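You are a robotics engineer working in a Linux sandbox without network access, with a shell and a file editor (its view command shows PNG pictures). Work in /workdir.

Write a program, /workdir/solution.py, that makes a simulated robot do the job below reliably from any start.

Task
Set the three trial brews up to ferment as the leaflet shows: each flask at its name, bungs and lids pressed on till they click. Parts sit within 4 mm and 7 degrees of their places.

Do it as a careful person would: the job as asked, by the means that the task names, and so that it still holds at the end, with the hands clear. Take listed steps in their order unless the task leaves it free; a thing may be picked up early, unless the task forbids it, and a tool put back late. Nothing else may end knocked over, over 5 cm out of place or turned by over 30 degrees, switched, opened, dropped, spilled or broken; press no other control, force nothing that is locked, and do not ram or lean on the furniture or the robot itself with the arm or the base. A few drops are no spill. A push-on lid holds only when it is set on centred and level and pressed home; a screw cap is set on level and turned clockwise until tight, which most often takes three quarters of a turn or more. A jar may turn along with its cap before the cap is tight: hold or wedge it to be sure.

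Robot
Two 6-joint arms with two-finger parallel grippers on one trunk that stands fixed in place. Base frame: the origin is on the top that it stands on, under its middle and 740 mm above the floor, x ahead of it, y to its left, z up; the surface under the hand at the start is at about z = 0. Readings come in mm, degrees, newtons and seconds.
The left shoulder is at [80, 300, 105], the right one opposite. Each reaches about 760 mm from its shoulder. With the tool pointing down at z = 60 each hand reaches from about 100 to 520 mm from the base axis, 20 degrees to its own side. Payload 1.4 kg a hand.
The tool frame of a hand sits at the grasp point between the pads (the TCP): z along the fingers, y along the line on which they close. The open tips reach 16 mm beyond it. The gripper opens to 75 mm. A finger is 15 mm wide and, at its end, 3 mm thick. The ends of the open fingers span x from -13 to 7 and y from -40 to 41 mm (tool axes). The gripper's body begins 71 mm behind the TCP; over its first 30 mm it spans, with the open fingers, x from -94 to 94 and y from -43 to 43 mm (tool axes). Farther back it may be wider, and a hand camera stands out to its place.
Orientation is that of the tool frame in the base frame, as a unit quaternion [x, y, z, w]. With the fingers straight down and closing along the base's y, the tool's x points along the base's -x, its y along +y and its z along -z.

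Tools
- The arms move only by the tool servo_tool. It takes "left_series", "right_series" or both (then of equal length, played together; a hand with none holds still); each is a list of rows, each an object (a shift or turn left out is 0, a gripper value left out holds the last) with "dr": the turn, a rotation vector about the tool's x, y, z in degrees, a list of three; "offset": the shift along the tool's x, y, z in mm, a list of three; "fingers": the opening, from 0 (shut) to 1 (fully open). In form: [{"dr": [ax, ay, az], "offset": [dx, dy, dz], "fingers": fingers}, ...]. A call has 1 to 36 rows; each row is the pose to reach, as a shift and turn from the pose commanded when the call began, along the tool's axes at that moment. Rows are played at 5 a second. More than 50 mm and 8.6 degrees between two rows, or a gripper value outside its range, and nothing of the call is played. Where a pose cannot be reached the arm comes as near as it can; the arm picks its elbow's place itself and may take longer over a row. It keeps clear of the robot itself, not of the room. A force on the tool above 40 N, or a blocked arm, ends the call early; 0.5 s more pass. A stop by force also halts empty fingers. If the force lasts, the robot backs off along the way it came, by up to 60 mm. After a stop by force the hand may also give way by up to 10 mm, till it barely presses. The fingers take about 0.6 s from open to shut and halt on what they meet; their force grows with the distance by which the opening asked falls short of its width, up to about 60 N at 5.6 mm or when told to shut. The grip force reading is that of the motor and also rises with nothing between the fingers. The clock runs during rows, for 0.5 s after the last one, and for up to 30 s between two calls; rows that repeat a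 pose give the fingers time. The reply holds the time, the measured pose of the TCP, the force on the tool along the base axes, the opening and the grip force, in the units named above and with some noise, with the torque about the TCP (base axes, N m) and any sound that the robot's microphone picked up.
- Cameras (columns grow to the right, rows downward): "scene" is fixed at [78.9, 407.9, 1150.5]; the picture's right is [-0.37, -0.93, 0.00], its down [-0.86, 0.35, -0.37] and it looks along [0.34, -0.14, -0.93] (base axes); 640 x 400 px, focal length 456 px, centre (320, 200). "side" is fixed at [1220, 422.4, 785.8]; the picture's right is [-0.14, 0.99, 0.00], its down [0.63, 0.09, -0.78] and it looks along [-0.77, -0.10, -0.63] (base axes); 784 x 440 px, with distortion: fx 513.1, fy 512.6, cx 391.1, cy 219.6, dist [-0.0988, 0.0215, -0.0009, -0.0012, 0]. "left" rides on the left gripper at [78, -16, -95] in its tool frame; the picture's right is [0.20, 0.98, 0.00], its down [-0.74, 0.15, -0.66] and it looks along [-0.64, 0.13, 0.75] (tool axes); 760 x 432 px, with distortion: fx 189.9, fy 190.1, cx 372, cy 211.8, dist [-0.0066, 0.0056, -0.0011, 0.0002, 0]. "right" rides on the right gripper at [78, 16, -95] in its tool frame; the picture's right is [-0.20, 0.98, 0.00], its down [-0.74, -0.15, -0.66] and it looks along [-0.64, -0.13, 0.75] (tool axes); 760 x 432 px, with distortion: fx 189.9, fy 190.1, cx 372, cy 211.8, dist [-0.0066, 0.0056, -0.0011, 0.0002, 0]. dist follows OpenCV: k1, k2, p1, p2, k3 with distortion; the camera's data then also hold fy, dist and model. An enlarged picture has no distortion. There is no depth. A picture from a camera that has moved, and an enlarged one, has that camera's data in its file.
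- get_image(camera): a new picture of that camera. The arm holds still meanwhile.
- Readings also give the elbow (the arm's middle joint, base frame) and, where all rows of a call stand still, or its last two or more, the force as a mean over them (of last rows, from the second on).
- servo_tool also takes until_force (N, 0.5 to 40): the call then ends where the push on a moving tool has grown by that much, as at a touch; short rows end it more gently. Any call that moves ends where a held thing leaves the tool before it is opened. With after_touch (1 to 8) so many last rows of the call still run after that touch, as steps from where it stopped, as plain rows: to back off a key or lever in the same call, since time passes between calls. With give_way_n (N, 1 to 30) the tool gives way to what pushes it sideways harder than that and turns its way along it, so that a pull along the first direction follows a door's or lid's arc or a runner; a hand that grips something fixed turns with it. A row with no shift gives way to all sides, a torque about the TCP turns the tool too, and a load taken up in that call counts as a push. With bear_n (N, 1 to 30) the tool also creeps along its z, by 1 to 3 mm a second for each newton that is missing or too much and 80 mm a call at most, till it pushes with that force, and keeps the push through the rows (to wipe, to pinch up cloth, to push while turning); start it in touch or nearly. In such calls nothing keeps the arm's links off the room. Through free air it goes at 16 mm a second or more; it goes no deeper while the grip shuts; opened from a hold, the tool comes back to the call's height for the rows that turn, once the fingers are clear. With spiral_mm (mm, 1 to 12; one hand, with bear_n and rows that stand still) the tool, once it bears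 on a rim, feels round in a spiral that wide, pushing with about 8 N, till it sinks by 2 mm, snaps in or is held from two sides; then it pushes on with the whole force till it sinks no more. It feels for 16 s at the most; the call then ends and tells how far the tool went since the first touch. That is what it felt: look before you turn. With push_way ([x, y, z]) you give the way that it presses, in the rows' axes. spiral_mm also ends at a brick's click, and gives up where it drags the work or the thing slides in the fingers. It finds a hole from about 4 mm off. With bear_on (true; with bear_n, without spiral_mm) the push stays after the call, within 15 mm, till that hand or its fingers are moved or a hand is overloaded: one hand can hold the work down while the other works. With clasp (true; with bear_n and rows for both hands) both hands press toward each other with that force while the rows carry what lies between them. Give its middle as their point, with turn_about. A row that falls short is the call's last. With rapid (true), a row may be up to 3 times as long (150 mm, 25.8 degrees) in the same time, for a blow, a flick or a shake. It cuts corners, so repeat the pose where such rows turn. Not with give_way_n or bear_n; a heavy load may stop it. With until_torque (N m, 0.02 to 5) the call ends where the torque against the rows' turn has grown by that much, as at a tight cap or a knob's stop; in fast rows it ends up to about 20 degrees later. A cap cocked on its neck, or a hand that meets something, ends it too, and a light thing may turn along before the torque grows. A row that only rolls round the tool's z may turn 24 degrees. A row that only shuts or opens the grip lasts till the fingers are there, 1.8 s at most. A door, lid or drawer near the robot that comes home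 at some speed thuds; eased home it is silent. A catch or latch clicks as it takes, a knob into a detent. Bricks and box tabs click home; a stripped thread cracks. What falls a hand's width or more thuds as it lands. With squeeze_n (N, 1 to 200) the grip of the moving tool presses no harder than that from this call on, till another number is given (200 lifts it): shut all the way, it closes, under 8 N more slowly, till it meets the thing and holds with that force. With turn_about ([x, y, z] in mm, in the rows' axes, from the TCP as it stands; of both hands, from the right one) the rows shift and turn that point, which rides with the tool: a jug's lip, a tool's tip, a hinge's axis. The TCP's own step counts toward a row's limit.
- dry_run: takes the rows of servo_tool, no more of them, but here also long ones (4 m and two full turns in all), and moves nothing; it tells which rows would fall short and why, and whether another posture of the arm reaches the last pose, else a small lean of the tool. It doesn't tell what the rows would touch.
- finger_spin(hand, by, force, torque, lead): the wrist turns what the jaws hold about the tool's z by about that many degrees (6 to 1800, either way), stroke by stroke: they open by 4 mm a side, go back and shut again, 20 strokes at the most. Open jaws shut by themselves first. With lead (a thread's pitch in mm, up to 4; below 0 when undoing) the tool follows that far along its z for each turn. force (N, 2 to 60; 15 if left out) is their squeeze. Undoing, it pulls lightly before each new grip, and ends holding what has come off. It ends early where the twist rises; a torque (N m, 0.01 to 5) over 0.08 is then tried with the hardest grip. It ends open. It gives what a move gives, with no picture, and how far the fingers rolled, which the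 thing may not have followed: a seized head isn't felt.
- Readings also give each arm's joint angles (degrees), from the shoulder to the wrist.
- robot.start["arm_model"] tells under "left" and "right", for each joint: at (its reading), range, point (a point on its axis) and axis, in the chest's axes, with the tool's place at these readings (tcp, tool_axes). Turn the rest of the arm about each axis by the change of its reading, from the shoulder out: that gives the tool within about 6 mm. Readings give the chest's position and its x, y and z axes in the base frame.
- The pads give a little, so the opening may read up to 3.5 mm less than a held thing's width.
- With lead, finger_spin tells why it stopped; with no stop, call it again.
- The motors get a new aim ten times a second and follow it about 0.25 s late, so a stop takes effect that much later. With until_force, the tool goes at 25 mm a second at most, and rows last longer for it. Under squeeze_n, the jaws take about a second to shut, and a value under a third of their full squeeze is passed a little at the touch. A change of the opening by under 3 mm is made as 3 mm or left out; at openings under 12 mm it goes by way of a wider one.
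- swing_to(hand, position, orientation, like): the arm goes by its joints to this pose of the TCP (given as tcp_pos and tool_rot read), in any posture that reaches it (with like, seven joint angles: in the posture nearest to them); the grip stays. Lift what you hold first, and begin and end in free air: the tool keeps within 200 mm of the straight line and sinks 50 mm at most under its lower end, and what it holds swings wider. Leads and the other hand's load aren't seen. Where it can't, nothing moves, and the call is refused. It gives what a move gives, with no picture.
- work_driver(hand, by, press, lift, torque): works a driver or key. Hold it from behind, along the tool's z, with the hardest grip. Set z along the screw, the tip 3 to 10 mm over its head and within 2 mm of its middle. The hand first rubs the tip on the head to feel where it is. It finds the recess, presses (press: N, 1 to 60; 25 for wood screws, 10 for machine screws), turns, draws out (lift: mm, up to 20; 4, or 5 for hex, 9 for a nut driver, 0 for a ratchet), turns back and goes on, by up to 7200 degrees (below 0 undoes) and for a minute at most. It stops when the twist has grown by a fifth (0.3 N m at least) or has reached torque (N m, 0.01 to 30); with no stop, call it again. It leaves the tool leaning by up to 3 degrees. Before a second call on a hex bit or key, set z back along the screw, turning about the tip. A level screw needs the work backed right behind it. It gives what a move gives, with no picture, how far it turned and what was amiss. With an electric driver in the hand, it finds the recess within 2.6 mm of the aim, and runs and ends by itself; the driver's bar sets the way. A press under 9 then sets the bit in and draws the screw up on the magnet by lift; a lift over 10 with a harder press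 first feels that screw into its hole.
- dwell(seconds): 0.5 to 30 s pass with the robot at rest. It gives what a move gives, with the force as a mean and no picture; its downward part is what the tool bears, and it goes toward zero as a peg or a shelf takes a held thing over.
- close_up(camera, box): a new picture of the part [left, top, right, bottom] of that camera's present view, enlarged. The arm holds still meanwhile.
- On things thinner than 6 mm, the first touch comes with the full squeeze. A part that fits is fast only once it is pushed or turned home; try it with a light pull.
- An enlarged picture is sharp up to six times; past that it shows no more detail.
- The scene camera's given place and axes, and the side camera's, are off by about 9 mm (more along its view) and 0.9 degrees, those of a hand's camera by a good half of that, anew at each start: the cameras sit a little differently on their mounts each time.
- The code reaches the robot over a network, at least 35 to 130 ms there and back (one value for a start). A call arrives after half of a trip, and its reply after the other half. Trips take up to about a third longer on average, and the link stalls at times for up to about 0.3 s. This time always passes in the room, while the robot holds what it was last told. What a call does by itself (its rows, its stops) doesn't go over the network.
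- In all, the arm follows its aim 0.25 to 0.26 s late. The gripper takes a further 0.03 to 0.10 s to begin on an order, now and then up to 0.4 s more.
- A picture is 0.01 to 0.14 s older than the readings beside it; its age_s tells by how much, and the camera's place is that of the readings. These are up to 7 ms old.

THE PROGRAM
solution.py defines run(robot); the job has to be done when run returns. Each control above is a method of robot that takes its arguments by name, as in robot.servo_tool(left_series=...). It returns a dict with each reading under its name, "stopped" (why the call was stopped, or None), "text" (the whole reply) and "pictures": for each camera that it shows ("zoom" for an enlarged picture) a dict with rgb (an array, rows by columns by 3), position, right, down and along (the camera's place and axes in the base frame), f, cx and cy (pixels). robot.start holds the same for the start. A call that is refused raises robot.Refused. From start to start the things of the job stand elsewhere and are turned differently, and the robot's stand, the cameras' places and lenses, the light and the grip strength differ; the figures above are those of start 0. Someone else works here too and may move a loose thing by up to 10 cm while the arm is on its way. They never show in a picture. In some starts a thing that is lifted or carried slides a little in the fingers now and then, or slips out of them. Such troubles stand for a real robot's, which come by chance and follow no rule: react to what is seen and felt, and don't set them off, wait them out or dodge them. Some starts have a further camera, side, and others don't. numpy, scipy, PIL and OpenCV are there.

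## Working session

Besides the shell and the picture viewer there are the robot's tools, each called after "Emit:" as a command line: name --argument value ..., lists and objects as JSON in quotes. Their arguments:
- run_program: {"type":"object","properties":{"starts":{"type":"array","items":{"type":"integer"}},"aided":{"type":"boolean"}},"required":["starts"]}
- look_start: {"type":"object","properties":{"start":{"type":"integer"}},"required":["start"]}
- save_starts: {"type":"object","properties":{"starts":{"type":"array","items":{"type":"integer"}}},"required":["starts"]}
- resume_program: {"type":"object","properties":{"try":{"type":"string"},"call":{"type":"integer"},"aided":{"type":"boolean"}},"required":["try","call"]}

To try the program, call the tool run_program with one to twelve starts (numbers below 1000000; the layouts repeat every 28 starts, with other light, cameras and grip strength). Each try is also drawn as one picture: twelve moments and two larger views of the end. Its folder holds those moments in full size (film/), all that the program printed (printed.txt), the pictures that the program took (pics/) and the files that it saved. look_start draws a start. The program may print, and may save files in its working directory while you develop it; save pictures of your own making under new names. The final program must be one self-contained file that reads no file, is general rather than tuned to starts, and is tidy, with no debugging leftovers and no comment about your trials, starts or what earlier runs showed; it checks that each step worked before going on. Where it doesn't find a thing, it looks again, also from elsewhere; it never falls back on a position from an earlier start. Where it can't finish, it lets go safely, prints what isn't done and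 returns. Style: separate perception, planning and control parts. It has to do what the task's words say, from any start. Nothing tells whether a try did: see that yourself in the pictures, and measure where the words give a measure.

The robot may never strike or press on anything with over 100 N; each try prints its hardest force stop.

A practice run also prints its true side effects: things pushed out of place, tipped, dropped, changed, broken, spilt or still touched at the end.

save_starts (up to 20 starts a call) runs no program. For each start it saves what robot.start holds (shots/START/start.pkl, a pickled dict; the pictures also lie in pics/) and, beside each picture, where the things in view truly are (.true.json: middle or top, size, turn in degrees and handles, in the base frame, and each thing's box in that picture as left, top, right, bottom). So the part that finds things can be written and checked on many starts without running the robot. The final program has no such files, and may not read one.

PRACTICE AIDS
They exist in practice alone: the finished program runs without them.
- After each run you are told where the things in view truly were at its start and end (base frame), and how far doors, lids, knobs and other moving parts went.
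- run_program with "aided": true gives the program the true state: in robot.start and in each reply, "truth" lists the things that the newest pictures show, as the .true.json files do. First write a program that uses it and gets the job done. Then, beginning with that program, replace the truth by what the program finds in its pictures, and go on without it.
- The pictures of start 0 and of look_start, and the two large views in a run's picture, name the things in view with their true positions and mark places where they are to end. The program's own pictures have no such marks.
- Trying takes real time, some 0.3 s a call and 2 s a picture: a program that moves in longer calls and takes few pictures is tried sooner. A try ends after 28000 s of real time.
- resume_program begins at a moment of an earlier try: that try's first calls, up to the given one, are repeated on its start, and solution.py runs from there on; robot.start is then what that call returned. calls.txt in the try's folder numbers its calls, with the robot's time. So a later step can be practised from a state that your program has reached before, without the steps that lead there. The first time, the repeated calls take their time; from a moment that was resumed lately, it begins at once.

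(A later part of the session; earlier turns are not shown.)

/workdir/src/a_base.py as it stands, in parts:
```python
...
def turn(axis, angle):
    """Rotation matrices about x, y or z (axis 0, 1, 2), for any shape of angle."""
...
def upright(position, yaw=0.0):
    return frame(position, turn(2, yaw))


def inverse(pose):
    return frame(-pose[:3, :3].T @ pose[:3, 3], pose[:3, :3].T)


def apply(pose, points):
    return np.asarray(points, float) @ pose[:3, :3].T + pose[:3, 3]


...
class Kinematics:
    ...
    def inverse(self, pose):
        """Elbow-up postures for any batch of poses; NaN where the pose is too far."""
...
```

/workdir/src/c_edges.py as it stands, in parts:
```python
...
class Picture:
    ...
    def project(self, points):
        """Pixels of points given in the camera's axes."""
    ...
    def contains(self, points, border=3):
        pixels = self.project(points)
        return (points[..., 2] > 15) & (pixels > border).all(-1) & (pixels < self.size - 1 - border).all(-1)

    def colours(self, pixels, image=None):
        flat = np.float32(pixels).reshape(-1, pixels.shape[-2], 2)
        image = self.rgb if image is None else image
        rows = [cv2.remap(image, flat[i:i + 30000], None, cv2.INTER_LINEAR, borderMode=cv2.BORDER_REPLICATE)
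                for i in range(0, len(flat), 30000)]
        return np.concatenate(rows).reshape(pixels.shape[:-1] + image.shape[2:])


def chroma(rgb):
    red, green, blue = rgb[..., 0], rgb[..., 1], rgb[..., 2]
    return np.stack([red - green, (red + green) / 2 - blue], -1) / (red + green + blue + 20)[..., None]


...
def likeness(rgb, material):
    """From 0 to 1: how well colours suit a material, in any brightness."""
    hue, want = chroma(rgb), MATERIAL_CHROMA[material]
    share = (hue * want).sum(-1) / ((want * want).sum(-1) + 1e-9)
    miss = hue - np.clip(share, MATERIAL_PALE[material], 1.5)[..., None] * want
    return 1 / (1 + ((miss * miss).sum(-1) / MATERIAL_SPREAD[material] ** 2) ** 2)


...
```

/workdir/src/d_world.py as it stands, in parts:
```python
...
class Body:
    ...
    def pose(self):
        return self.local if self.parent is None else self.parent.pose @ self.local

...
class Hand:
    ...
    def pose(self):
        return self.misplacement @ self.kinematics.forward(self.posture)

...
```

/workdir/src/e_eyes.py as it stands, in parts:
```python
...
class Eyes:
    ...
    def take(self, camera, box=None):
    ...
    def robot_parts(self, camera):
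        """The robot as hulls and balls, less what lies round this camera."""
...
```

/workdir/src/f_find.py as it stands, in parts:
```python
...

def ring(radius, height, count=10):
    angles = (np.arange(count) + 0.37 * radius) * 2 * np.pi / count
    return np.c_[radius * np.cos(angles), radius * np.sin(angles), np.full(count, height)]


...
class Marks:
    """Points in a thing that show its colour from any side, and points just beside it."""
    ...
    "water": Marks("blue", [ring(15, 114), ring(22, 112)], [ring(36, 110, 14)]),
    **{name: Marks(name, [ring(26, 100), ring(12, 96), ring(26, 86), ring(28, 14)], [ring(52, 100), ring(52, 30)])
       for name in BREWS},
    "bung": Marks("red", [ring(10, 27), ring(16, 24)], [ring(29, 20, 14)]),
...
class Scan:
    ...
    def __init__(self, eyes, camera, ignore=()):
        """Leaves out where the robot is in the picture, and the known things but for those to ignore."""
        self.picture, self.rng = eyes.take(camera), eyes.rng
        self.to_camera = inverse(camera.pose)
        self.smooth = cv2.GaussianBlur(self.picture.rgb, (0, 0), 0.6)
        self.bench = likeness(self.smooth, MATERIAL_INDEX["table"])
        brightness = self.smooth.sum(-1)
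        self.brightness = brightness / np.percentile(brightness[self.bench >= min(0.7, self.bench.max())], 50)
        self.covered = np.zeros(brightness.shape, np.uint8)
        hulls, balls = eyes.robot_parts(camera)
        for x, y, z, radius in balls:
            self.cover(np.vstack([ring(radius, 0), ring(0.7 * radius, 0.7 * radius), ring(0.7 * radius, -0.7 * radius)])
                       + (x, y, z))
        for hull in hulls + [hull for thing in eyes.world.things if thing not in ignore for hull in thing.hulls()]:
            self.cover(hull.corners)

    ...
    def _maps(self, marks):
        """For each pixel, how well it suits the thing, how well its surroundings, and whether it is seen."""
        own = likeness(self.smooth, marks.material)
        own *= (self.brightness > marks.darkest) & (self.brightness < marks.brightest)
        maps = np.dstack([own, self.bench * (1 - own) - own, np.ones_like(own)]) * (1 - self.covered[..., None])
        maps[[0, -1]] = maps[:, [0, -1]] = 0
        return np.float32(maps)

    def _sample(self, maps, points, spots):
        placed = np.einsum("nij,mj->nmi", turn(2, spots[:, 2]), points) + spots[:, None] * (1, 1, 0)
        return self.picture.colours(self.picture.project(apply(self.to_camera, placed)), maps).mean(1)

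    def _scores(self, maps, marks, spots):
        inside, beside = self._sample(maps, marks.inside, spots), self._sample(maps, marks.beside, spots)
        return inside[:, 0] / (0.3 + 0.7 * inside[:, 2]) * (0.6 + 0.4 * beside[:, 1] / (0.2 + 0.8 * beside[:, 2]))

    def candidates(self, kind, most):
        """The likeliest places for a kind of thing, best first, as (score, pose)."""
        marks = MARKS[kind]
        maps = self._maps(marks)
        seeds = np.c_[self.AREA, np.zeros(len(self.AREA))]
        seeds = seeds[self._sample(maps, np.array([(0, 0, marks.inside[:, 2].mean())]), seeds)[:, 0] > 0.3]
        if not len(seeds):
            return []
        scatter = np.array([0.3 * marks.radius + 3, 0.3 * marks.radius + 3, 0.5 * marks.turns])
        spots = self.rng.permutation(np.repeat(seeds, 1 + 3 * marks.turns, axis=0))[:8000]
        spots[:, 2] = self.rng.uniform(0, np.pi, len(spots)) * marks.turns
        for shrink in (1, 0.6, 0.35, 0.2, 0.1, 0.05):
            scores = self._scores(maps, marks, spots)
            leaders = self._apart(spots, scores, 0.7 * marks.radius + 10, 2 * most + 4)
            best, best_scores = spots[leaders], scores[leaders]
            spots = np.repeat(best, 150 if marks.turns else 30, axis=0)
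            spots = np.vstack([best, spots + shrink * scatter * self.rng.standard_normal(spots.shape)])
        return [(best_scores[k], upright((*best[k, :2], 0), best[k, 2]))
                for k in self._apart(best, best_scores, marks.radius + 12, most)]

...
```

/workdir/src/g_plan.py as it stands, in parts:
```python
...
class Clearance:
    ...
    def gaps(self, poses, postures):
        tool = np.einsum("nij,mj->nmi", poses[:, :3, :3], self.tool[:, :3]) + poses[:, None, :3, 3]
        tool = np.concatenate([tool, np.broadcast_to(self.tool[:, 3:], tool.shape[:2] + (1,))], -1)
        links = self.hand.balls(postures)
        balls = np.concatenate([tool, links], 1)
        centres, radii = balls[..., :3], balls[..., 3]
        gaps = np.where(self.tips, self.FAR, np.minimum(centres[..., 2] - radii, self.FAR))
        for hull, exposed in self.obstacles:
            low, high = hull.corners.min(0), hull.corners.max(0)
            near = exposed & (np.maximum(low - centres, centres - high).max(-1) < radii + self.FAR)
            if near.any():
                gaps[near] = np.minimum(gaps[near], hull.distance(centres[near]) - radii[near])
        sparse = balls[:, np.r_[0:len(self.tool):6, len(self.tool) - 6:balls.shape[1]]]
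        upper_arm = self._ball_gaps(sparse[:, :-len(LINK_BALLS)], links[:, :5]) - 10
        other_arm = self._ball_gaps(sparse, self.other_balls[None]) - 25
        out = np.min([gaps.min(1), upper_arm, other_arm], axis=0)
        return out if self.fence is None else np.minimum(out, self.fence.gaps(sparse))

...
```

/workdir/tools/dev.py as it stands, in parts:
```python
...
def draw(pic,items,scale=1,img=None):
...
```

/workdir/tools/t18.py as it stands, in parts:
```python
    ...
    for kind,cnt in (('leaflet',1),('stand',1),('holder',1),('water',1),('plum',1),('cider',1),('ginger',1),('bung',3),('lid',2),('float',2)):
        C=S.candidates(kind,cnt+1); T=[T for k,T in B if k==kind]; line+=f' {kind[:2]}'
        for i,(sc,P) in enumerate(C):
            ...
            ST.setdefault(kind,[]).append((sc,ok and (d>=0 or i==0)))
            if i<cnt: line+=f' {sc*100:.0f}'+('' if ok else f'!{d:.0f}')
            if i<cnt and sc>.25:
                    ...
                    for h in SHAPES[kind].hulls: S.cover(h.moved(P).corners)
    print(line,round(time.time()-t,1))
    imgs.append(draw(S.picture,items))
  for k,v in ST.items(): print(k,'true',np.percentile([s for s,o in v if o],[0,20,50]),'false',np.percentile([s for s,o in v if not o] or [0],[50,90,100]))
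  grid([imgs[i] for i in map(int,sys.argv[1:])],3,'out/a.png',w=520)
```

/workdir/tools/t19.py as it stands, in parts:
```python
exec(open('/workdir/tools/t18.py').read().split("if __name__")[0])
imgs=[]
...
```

View /workdir/out/a.png

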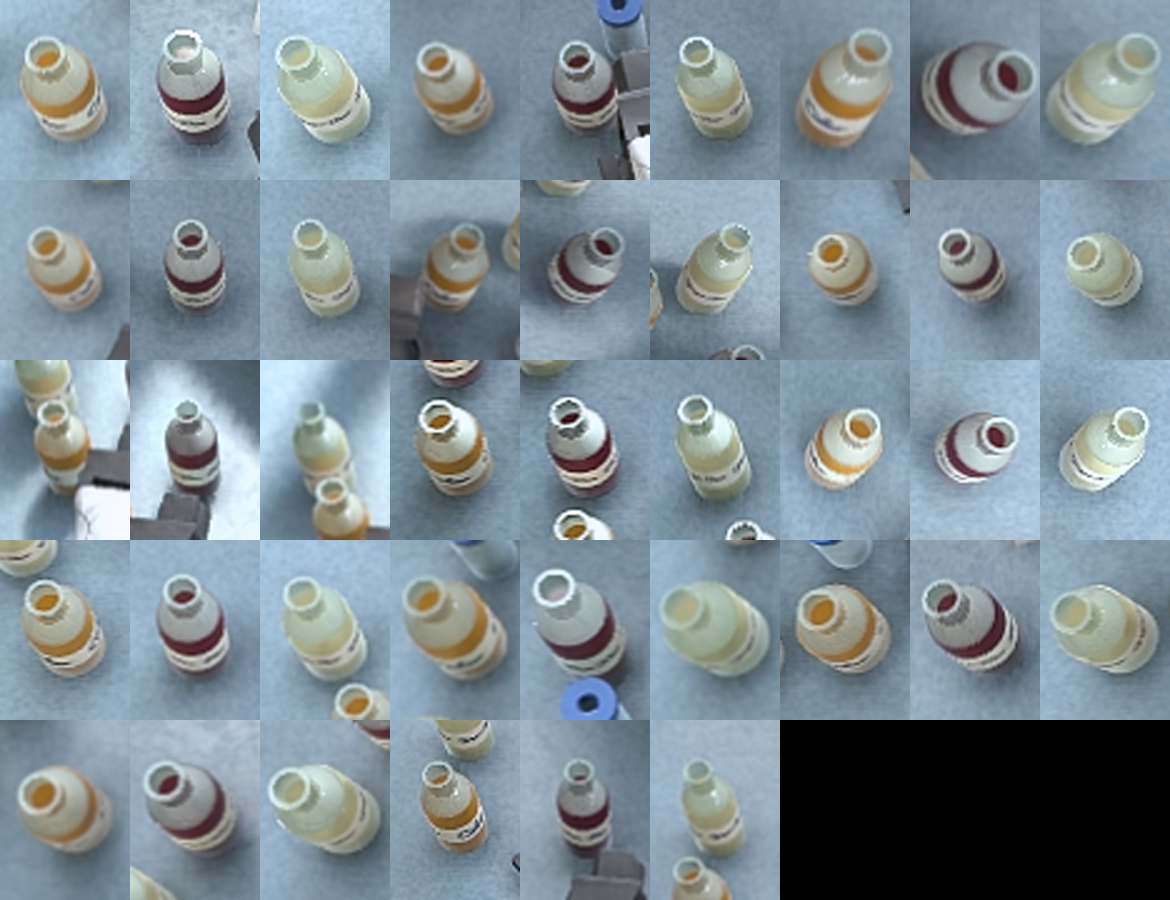

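```bash
cd /workdir && python3 - <<'EOF'
p='src/f_find.py'; s=open(p).read()
s=s.replace('''def ring(radius, height, count=10):
    angles = (np.arange(count) + 0.37 * radius) * 2 * np.pi / count
    return''','''def ring(radius, height, count=10, share=1.0):
    """Points on a level circle, or on the share of it that lies towards x."""
    angles = (np.arange(count) + 0.5 - count / 2) * 2 * np.pi * share / count
    return''')
s=s.replace('''    **{name: Marks(name, [ring(26, 100), ring(12, 96), ring(26, 86), ring(28, 14)], [ring(52, 100), ring(52, 30)])
       for name in BREWS},''','''    **{name: Marks(name, [ring(33, 96, 9, 0.45), ring(33, 86, 8, 0.45), ring(33, 20, 4, 0.4)],
                   [ring(48, 10, 8, 0.5), ring(48, 115, 8, 0.5) * (-1, 1, 1)]) for name in BREWS},''')
s=s.replace('''np.dstack([own, self.bench * (1 - own) - own, np.ones_like(own)])''','''np.dstack([own, self.bench * (1 - own), np.ones_like(own)])''')
s=s.replace('''        inside, beside = self._sample(maps, marks.inside, spots), self._sample(maps, marks.beside, spots)
        return inside[:, 0] / (0.3 + 0.7 * inside[:, 2]) * (0.6 + 0.4 * beside[:, 1] / (0.2 + 0.8 * beside[:, 2]))
''','''        if not marks.turns:
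            spots[:, 2] = np.arctan2(self.eye[1] - spots[:, 1], self.eye[0] - spots[:, 0])
        inside, beside = self._sample(maps, marks.inside, spots), self._sample(maps, marks.beside, spots)
        return inside[:, 0] / (0.3 + 0.7 * inside[:, 2]) * (0.1 + 0.9 * beside[:, 1] / (0.2 + 0.8 * beside[:, 2]))
''')
s=s.replace("        self.to_camera = inverse(camera.pose)\n","        self.to_camera, self.eye = inverse(camera.pose), camera.pose[:3, 3]\n")
s=s.replace("seeds = seeds[self._sample(maps, np.array([(0, 0, marks.inside[:, 2].mean())]), seeds)[:, 0] > 0.3]","seeds = seeds[self._sample(maps, marks.inside[:1], seeds)[:, 0] > 0.3]")
s=s.replace("        scatter = np.array([0.3","        scatter = np.array([0.3")
open(p,'w').write(s)
p='tools/t18.py'; s=open(p).read()
s=s.replace("ok=d<25","ok=d<45").replace("np.percentile([s for s,o in v if o],","np.percentile([s for s,o in v if o] or [0],")
open(p,'w').write(s)
EOF
sed -i 's/seeds = seeds\[self._sample(maps, marks.inside\[:1\], seeds)\[:, 0\] > 0.3\]/seeds = seeds[self._sample(maps, np.array([(0, 0, marks.inside[:, 2].mean())]), seeds)[:, 0] > 0.3]/' src/f_find.py; python3 tools/t18.py 0 1 5 11 12 27
```

```text
 0  le 42 st 62 ho 70 wa 75 pl 62 ci 48!1022 gi 78 bu 99 98 96 li 98 95 fl 100 99 0.9
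 1  le 36!258 st 68 ho 61 wa 93 pl 32 ci 75!1325 gi 90!134 bu 88 87 87 li 93 92 fl 99 99 0.9
 2  le 41 st 53 ho 82 wa 93 pl 56 ci 72!1050 gi 91 bu 97 97 95 li 98 97 fl 100 99 0.9
 3  le 35 st 53 ho 89 wa 90 pl 69 ci 48!399 gi 80 bu 90 89 88 li 97 96 fl 99 99 0.9
 4  le 47 st 71 ho 95 wa 92 pl 54 ci 54!407 gi 81 bu 99 98 97 li 97 97 fl 100 100 0.9
 5  le 43 st 67 ho 95 wa 91 pl 57 ci 54!1019 gi 81 bu 99 99 99 li 98 98 fl 100 98 0.8
 6  le 49 st 56 ho 83 wa 92 pl 54 ci 67!450 gi 86 bu 96 95 92 li 98 97 fl 100 99 0.9
 7  le 36 st 66 ho 82 wa pl 53 ci 65!478 gi 86!152 bu 97 95 93 li 93 92 fl 100 84 0.9
 8  le 52 st 64 ho 93 wa 94 pl 58 ci 49!481 gi 90 bu 97 97 96 li 89 87 fl 99 98 0.9
 9  le 40 st 59 ho 82 wa 93 pl 67 ci 50!387 gi 86 bu 98 97 94 li 98 96 fl 100 100 0.8
10  le 43 st 48!1239 ho 74 wa 91 pl 33 ci 67!1035 gi 92!123 bu 87 86 79 li 94 93 fl 99 45!277 0.9
11  le 56 st 62 ho 90 wa 92 pl 21 ci 52!1081 gi 73 bu 94 92 89 li 97 97 fl 99 98 0.9
12  le 37 st 45!652 ho 79 wa 34 pl 47 ci 49!1078 gi 65 bu 93 92 90 li 96 91 fl 100 91 1.0
13  le 37 st 62 ho 82 wa 87 pl 57 ci 70!1031 gi 85 bu 97 97 94 li 97 97 fl 99 92 1.0
14  le 40 st 74 ho 81 wa 89 pl 69 ci 59!1016 gi 84 bu 99 98 97 li 97 97 fl 100 93 0.9
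15  le 42 st 54 ho 82 wa 94 pl 69 ci 62!461 gi 91 bu 98 98 95 li 98 84 fl 100 100 0.9
16  le 55 st 70 ho 93 wa 90 pl 49 ci 54!1031 gi 70!113 bu 97 96 94 li 98 97 fl 98 95 0.9
17  le 48 st 61 ho 81 wa 94 pl 52 ci 67!378 gi 84 bu 94 92 86 li 97 97 fl 100 100 0.9
18  le 43 st 68 ho 84!442 wa 92 pl 71 ci 67!1054 gi 82 bu 99 97 97 li 98 98 fl 86 49!226 0.9
19  le 44 st 68 ho 95 wa 42 pl 66 ci 63!1042 gi 83 bu 99 99 99 li 98 98 fl 100 45!428 0.9
20  le 47 st 70 ho 78!403 wa 92 pl 57 ci 66!1031 gi 85!149 bu 98 97 97 li 98 98 fl 99 80 0.9
21  le 46 st 66 ho 79 wa 91 pl 45 ci 67!938 gi 87!165 bu 98 98 97 li 98 98 fl 78 76 0.9
22  le 44 st 67 ho 82 wa 93 pl 66 ci 73!968 gi 89!111 bu 99 98 98 li 98 98 fl 100 99 0.9
23  le 39 st 67 ho 79!511 wa 93 pl 48 ci 68!672 gi 89!139 bu 97 95 94 li 97 95 fl 99 99 0.9
24  le 43 st 66 ho 81 wa pl 56 ci 64!991 gi 87!121 bu 98 98 97 li 98 97 fl 100 100 0.8
25  le 44 st 57 ho 82 wa 79 pl 63 ci 65!559 gi 81 bu 99 98 97 li 98 98 fl 99 99 0.9
26  le 40 st 55 ho 82 wa 39 pl 64 ci 54!1076 gi 91 bu 99 97 95 li 97 94 fl 100 100 0.8
27  le 44 st 69 ho 84 wa 15 pl 66 ci 63 gi 71 bu 97 97 95 li 96 94 fl 82 79 0.9
leaflet true [0.35 0.4  0.43] false [0.33 0.37 0.4 ]
stand true [0.53 0.57 0.66] false [0.4  0.45 0.48]
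holder true [0.61 0.79 0.82] false [0.66 0.78 0.84]
water true [0.1  0.21 0.89] false [0.16 0.23 0.23]
plum true [0.18 0.48 0.57] false [0.15 0.24 0.32]
cider true [0.63 0.63 0.63] false [0.6  0.68 0.75]
ginger true [0.65 0.72 0.82] false [0.75 0.89 0.92]
bung true [0.03 0.92 0.97] false [0.09 0.16 0.19]
lid true [0.08 0.94 0.97] false [0.06 0.1  0.27]
float true [0.76 0.96 0.99] false [0.36 0.46 0.66]
```

View /workdir/out/a.png

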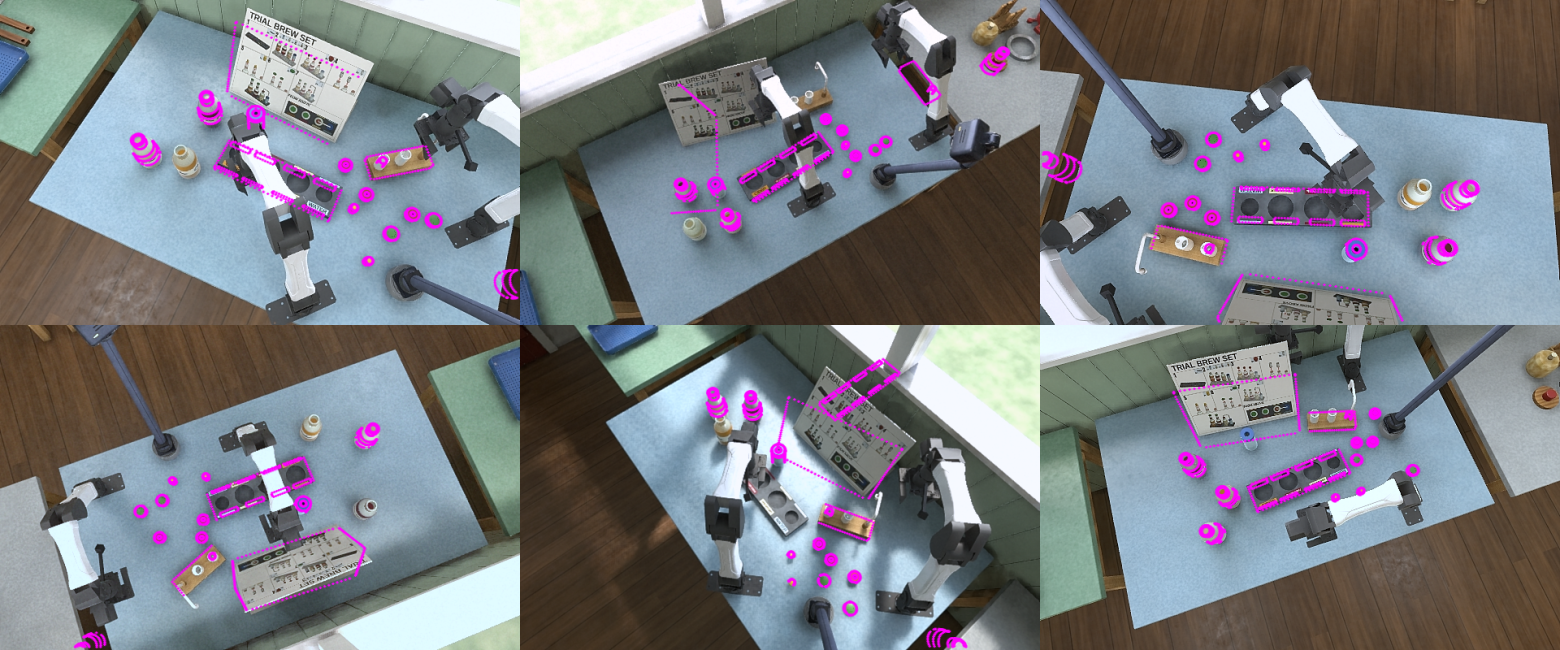

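```bash
cd /workdir && cat > src/f_find.py <<'EOF'
# ======================================================================================
# PERCEPTION: finding things whose place isn't known
# ======================================================================================

def ring(radius, height, count=10, share=1.0):
    """Points on a level circle, or on the share of it that lies towards x."""
    angles = (np.arange(count) + 0.5 - count / 2) * 2 * np.pi * share / count
    return np.c_[radius * np.cos(angles), radius * np.sin(angles), np.full(count, height)]


def rim(half_length, half_width, height):
    """Points round a level rectangle."""
    sides = [(x, s * half_width, height) for x in np.linspace(-half_length, half_length, 9) for s in (-1, 1)]
    ends = [(s * half_length, y, height) for y in np.linspace(-0.7, 0.7, 4) * half_width for s in (-1, 1)]
    return np.array(sides + ends)


class Marks:
    """Points in a thing that show its colour, and points just beside it. A round thing's x faces the camera."""

    def __init__(self, material, inside, beside, brightness=(0, 9), oblong=False):
        """brightness: the least and the most, as a share of the bench's."""
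        self.material, self.inside, self.beside = MATERIAL_INDEX[material], np.vstack(inside), np.vstack(beside)
        self.brightness, self.oblong = brightness, oblong
        self.radius = np.hypot(*self.inside[:, :2].T).max()


MARKS = {
    "leaflet": Marks("paper", [rim(203, 90, 4), rim(203, 45, 130), rim(203, 1, 257)],
                     [rim(222, 110, 0), rim(222, 50, 130), rim(210, 0, 282)], (0.4, 9), oblong=True),
    "stand": Marks("dark", [rim(192, 30, 20), rim(192, 52, 12)], [rim(216, 72, 12)], (0, 1.15), oblong=True),
    "holder": Marks("wood", [rim(92, 28, 24), rim(60, 28, 10)], [rim(118, 52, 16)], oblong=True),
    "water": Marks("blue", [ring(15, 114), ring(22, 112)], [ring(36, 110, 14)]),
    **{name: Marks(name, [ring(33, 96, 9, 0.45), ring(33, 86, 8, 0.45), ring(33, 20, 4, 0.4)],
                   [ring(48, 10, 8, 0.5), ring(48, 115, 8, 0.5) * (-1, 1, 1)]) for name in BREWS},
    "bung": Marks("red", [ring(10, 27), ring(16, 24)], [ring(29, 20, 14)]),
    "lid": Marks("green", [ring(7, 10), ring(17, 9)], [ring(29, 6, 14)]),
    "float": Marks("yellow", [ring(6, 8, 5), ring(6, 17, 5), ring(6, 26, 5)], [ring(21, 15, 14)]),
}


class Scan:
    """Looks through a whole picture for the colours of things that stand on the bench."""

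    AREA = np.stack(np.meshgrid(np.arange(-150, 1050, 7.0), np.arange(-850, 950, 7.0), 0), -1).reshape(-1, 3)

    def __init__(self, eyes, camera, ignore=()):
        """Leaves out the robot, and the known things but for those to ignore."""
        self.picture, self.rng = eyes.take(camera), eyes.rng
        self.to_camera, self.eye = inverse(camera.pose), camera.pose[:3, 3]
        self.smooth = cv2.GaussianBlur(self.picture.rgb, (0, 0), 0.6)
        self.bench = likeness(self.smooth, MATERIAL_INDEX["table"])
        brightness = self.smooth.sum(-1)
        self.brightness = brightness / np.median(brightness[self.bench >= min(0.9, self.bench.max())])
        self.covered = np.zeros(brightness.shape, np.uint8)
        hulls, balls = eyes.robot_parts(camera)
        ball = np.vstack([ring(1, 0), ring(0.7, 0.7), ring(0.7, -0.7)])
        for x, y, z, radius in balls:
            self.cover(radius * ball + (x, y, z))
        for hull in hulls + [hull for thing in eyes.world.things if thing not in ignore for hull in thing.hulls()]:
            self.cover(hull.corners)
        self.area = self.AREA[self.picture.contains(apply(self.to_camera, self.AREA))]

    def cover(self, corners):
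        corners = apply(self.to_camera, corners)
        if corners[:, 2].min() > 15:
            cv2.fillConvexPoly(self.covered, cv2.convexHull(np.int32(self.picture.project(corners).round())), 1)

    def _maps(self, marks):
        """For each pixel: how well it suits the thing, how well its surroundings, and whether it is seen."""
        own = likeness(self.smooth, marks.material)
        own *= (self.brightness > marks.brightness[0]) & (self.brightness < marks.brightness[1])
        maps = np.dstack([own, (0.2 + 0.8 * self.bench) * (1 - own), np.ones_like(own)])
        maps[self.covered > 0] = maps[[0, -1]] = maps[:, [0, -1]] = 0
        return np.float32(maps)

    def _sample(self, maps, points, spots):
        """The means of the maps over points, for each spot (x, y, yaw)."""
        placed = np.einsum("nij,mj->nmi", turn(2, spots[:, 2]), points) + spots[:, None] * (1, 1, 0)
        return self.picture.colours(self.picture.project(apply(self.to_camera, placed)), maps).mean(1)

    def _scores(self, maps, marks, spots):
        if not marks.oblong:
            spots[:, 2] = np.arctan2(self.eye[1] - spots[:, 1], self.eye[0] - spots[:, 0])
        inside, beside = self._sample(maps, marks.inside, spots), self._sample(maps, marks.beside, spots)
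        return inside[:, 0] / (0.3 + 0.7 * inside[:, 2]) * (beside[:, 1] / (0.2 + 0.8 * beside[:, 2])) ** 1.5

    def _on_bench(self, spots):
        """Whether the bench is seen on all sides of each spot, near or far."""
        maps = np.float32(np.dstack([self.bench * (1 - self.covered), 1 - self.covered]))
        maps[[0, -1]] = maps[:, [0, -1]] = 0
        wedge = np.vstack([ring(radius, 0, 5, 0.25) for radius in (45, 70, 100, 135)])
        sides = np.array([self._sample(maps, wedge, spots * (1, 1, 0) + (0, 0, k * np.pi / 3)) for k in range(6)])
        return (sides[..., 0] + 0.1 > 0.3 * sides[..., 1]).all(0) & (sides[..., 0].mean(0) > 0.15)

    def candidates(self, kind, most):
        """The likeliest places for a kind of thing, best first, as (score, pose)."""
        marks = MARKS[kind]
        maps = self._maps(marks)
        if not len(self.area):
            return []
        seeds = self.area[self._sample(maps, np.array([(0, 0, marks.inside[:, 2].mean())]), self.area)[:, 0] > 0.3]
        if kind != "leaflet" and len(seeds):
            seeds = seeds[self._on_bench(seeds)]
        if not len(seeds):
            return []
        scatter = np.array([0.3 * marks.radius + 3, 0.3 * marks.radius + 3, 0.5])
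        spots = self.rng.permutation(np.repeat(seeds, 4 if marks.oblong else 1, axis=0))[:8000]
        spots[:, 2] = self.rng.uniform(0, np.pi, len(spots))
        for shrink in (1, 0.6, 0.35, 0.2, 0.1, 0.05, 0):
            scores = self._scores(maps, marks, spots)
            leaders = self._apart(spots, scores, 0.5 * marks.radius + 10, 2 * most + 4)
            best, best_scores = spots[leaders], scores[leaders]
            spots = np.repeat(best, 150 if marks.oblong else 30, axis=0)
            spots = np.vstack([best, spots + shrink * scatter * self.rng.standard_normal(spots.shape)])
        return [(best_scores[k], upright((*best[k, :2], 0), best[k, 2]))
                for k in self._apart(best, best_scores, marks.radius + 12, most)]

    @staticmethod
    def _apart(spots, scores, apart, most):
        kept, scores = [], scores.copy()
        while len(kept) < most and scores.max() > -1:
            kept.append(int(scores.argmax()))
            scores[np.linalg.norm(spots[:, :2] - spots[kept[-1], :2], axis=1) < apart] = -2
        return kept


EOF
python3 tools/t18.py 0 1 5 11 12 27
```

```text
 0  le 28 st 31!498 ho 69 wa 20!265 pl 14!508 ci 40!1037 gi 78 bu 98 98 96 li 97 92 fl 99 99 1.3
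 1  le 23!172 st 28!1210 ho 56 wa 89 pl 39!374 ci 74!1325 gi 90!134 bu 87 87 87 li 92 90 fl 99 98 1.5
 2  le 27 st 27!703 ho 82 wa 85 pl 16!242 ci 63!1040 gi 91 bu 97 97 95 li 97 96 fl 99 99 1.4
 3  le 25 st 38!897 ho 90 wa 88 pl 69 ci 41!399 gi 72 bu 90 90 88 li 95 95 fl 99 99 1.4
 4  le 29 st 31!473 ho 95 wa 86 pl 55 ci 76 gi 81 bu 99 98 97 li 96 96 fl 99 99 1.2
 5  le 26 st 36 ho 95 wa 85 pl 56 ci 50!1019 gi 81 bu 99 99 99 li 97 97 fl 99 98 1.2
 6  le 31 st 31!363 ho 83 wa 35 pl 54 ci 64 gi 86 bu 96 95 92 li 96 96 fl 99 99 1.4
 7  le 24 st 40!433 ho 82 wa 80 pl 54 ci 58!478 gi 84!151 bu 97 95 93 li 91 90 fl 99 76 1.4
 8  le 26 st 39!738 ho 90 wa 86 pl 33!287 ci 39!1026 gi 90 bu 97 97 96 li 88 86 fl 98 98 1.3
 9  le 26 st 28!771 ho 80 wa 89 pl 66 ci 43!394 gi 84 bu 98 97 94 li 97 94 fl 99 99 1.4
10  le 25 st 24!448 ho 73 wa pl 33 ci 63!1015 gi 92!123 bu 86 86 75 li 92 91 fl 99 41!278 1.4
11  le 32 st 32!607 ho 90 wa 88 pl 21 ci 43!1065 gi 72 bu 94 92 90 li 96 96 fl 99 98 1.3
12  le 26 st 52 ho 79 wa 34 pl 46 ci 40!409 gi 59 bu 93 92 90 li 95 90 fl 99 90 1.4
13  le 25 st 28!233 ho 82 wa 87 pl 57 ci 62!1030 gi 31!1189 bu 97 97 94 li 96 95 fl 99 92 1.6
14  le 25 st 32!399 ho 82 wa 67 pl 11!759 ci 54!1016 gi 84 bu 99 98 97 li 96 95 fl 99 89 1.5
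15  le 28 st 26!184 ho 83 wa 17!310 pl 26!342 ci 56!461 gi 43!1234 bu 98 98 95 li 96 80 fl 99 99 1.5
16  le 32 st 34!468 ho 93 wa 84 pl 50 ci 53!1009 gi 69!113 bu 97 96 94 li 96 96 fl 97 95 1.3
17  le 28 st 38!928 ho 81 wa pl 51 ci 64 gi 83 bu 94 92 86 li 96 96 fl 99 99 1.5
18  le 26 st 28!688 ho 85 wa 18!407 pl 43!301 ci 59!1054 gi 30!532 bu 99 97 97 li 97 97 fl 81 53!432 1.3
19  le 24 st 29!430 ho 95 wa 91 pl 66 ci 58!1042 gi 82 bu 99 99 99 li 97 97 fl 99 48!427 1.3
20  le 30 st 31 ho 77 wa 88 pl 50 ci 59!1028 gi 84!149 bu 97 97 74 li 97 97 fl 99 74 1.1
21  le 26 st 28!384 ho 79 wa 15!409 pl 30!303 ci 64!938 gi 86!165 bu 98 98 97 li 97 97 fl 77 76 1.2
22  le 27 st 29 ho 82 wa 89 pl 63 ci 72!968 gi 87!111 bu 99 98 97 li 97 96 fl 99 99 1.2
23  le 27 st 31!293 ho 81 wa 89 pl 47 ci 57!1026 gi 88!139 bu 97 95 94 li 96 93 fl 99 98 1.4
24  le 26 st 36!511 ho 80 wa pl 57 ci 59!990 gi 87!122 bu 98 98 97 li 97 96 fl 99 99 1.3
25  le 27 st 31!353 ho 83 wa 68 pl 62 ci 58!558 gi 81 bu 99 98 97 li 97 97 fl 99 99 1.3
26  le 25 st 32!891 ho 82 wa 8!650 pl 62 ci 44!455 gi 90 bu 99 97 95 li 96 91 fl 99 99 1.3
27  le 25!97 st 38 ho 83 wa 89 pl 66 ci 62 gi 70 bu 97 97 95 li 95 91 fl 76 71 1.4
leaflet true [0.24 0.25 0.26] false [0.24 0.26 0.29]
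stand true [0.25 0.29 0.34] false [0.29 0.34 0.4 ]
holder true [0.56 0.8  0.82] false [0.58 0.7  0.76]
water true [0.1  0.21 0.82] false [0.16 0.2  0.27]
plum true [0.16 0.46 0.55] false [0.16 0.32 0.56]
cider true [0.62 0.63 0.64] false [0.54 0.63 0.74]
ginger true [0.59 0.72 0.81] false [0.59 0.87 0.92]
bung true [0.74 0.92 0.97] false [0.08 0.11 0.11]
lid true [0.8  0.92 0.96] false [0.28 0.37 0.42]
float true [0.71 0.96 0.99] false [0.37 0.53 0.75]
```

```bash
cd /workdir && python3 - <<'EOF'
p='src/f_find.py'; s=open(p).read()
a=s.index('    def _on_bench'); b=s.index('    def candidates')
s=s[:a]+s[b:]
s=s.replace('''        if kind != "leaflet" and len(seeds):
            seeds = seeds[self._on_bench(seeds)]
''','')
s=s.replace("np.arange(-850, 950, 7.0), 0), -1).reshape(-1, 3)","np.arange(-850, 950, 7.0), 0), -1)[:, :, 0]")
s=s.replace('''        self.area = self.AREA[self.picture.contains(apply(self.to_camera, self.AREA))]
''','''        self.area = self._bench_area()

    def _bench_area(self):
        """The points of the grid that lie on the bench, in view and not at its very edge."""
        points = apply(self.to_camera, self.AREA)
        in_view = self.picture.contains(points)
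        hue = chroma(self.picture.colours(self.picture.project(points), self.smooth))
        bare = in_view & (np.linalg.norm(hue - MATERIAL_CHROMA[MATERIAL_INDEX["table"]], axis=-1) < 0.04)
        bare = cv2.morphologyEx(np.uint8(bare), cv2.MORPH_OPEN, np.ones((7, 7)), borderValue=0)
        _, labels, stats, _ = cv2.connectedComponentsWithStats(bare)
        sizes = stats[labels, cv2.CC_STAT_AREA] * bare
        bench = np.zeros_like(bare)
        if sizes.any():
            cv2.fillConvexPoly(bench, cv2.convexHull(cv2.findNonZero(np.uint8(sizes > 0.15 * sizes.max()))), 1)
        return self.AREA[in_view & (cv2.erode(bench, np.ones((5, 5))) > 0)]
''')
s=s.replace("own = likeness(self.smooth, marks.material)\n","own = likeness(self.smooth, marks.material) ** 2\n")
s=s.replace("(beside[:, 1] / (0.2 + 0.8 * beside[:, 2])) ** 1.5","beside[:, 1] / (0.2 + 0.8 * beside[:, 2])")
open(p,'w').write(s)
p='tools/t18.py'; s=open(p).read()
s=s.replace("sc>.25","sc>.15").replace("    imgs.append(draw(S.picture,items))","    img=draw(S.picture,items); cv2.polylines(img,[cv2.convexHull(np.int32(S.picture.project(apply(S.to_camera,S.area))))],True,(255,255,0)); imgs.append(img)")
s=s.replace("if i<cnt: line+=f' {sc*100:.0f}'+('' if ok else f'!{d:.0f}')","if i<cnt and not ok: line+=f' {kind[:3]} {sc*100:.0f}!{d:.0f}'").replace("; line+=f' {kind[:2]}'","").replace("    print(line,round(time.time()-t,1))","    print(line,end=';')")
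open(p,'w').write(s)
EOF
python3 tools/t18.py 0 1 5 11 12 27
```

```text
 0  cid 49!403; 1  lea 35!56 cid 45!649 gin 85!134; 2  cid 52!412; 3  cid 51!400; 4  cid 54!408; 5 ; 6  cid 64!450; 7  cid 59!461 gin 81!152; 8  cid 53!480; 9  cid 51!387;10  sta 36!281 cid 64!1034 gin 88!123 flo 29!277;11  plu 12!67;12  cid 49!378;13  cid 67!431;14  sta 41!223 cid 58!1016;15  wat 18!310 plu 9!354 cid 58!455 gin 23!526;16  cid 47!521;17  cid 65!379;18  cid 52!482 flo 25!575;19  cid 57!428 flo 24!432;20  cid 62!1028 gin 80!150;21  cid 61!939 gin 79!165;22  cid 67!961 gin 86!111;23  cid 50!428 gin 84!139;24  sta 42!311 cid 58!991 gin 81!121;25  cid 63!558;26  cid 52!432;27 ;leaflet true [0.33 0.35 0.37] false [0.3  0.34 0.36]
stand true [0.42 0.45 0.52] false [0.38 0.43 0.45]
holder true [0.59 0.78 0.81] false [0.36 0.4  0.59]
plum true [0.09 0.25 0.5 ] false [0.12 0.2  0.24]
cider true [0.53 0.55 0.58] false [0.52 0.63 0.67]
ginger true [0.49 0.66 0.76] false [0.67 0.85 0.88]
bung true [0.01 0.87 0.95] false [0.03 0.06 0.06]
lid true [0.8  0.95 0.98] false [0.23 0.34 0.39]
float true [0.6  0.94 1.  ] false [0.24 0.31 0.4 ]
water true [0.07 0.2  0.44] false [0.16 0.2  0.25]
```

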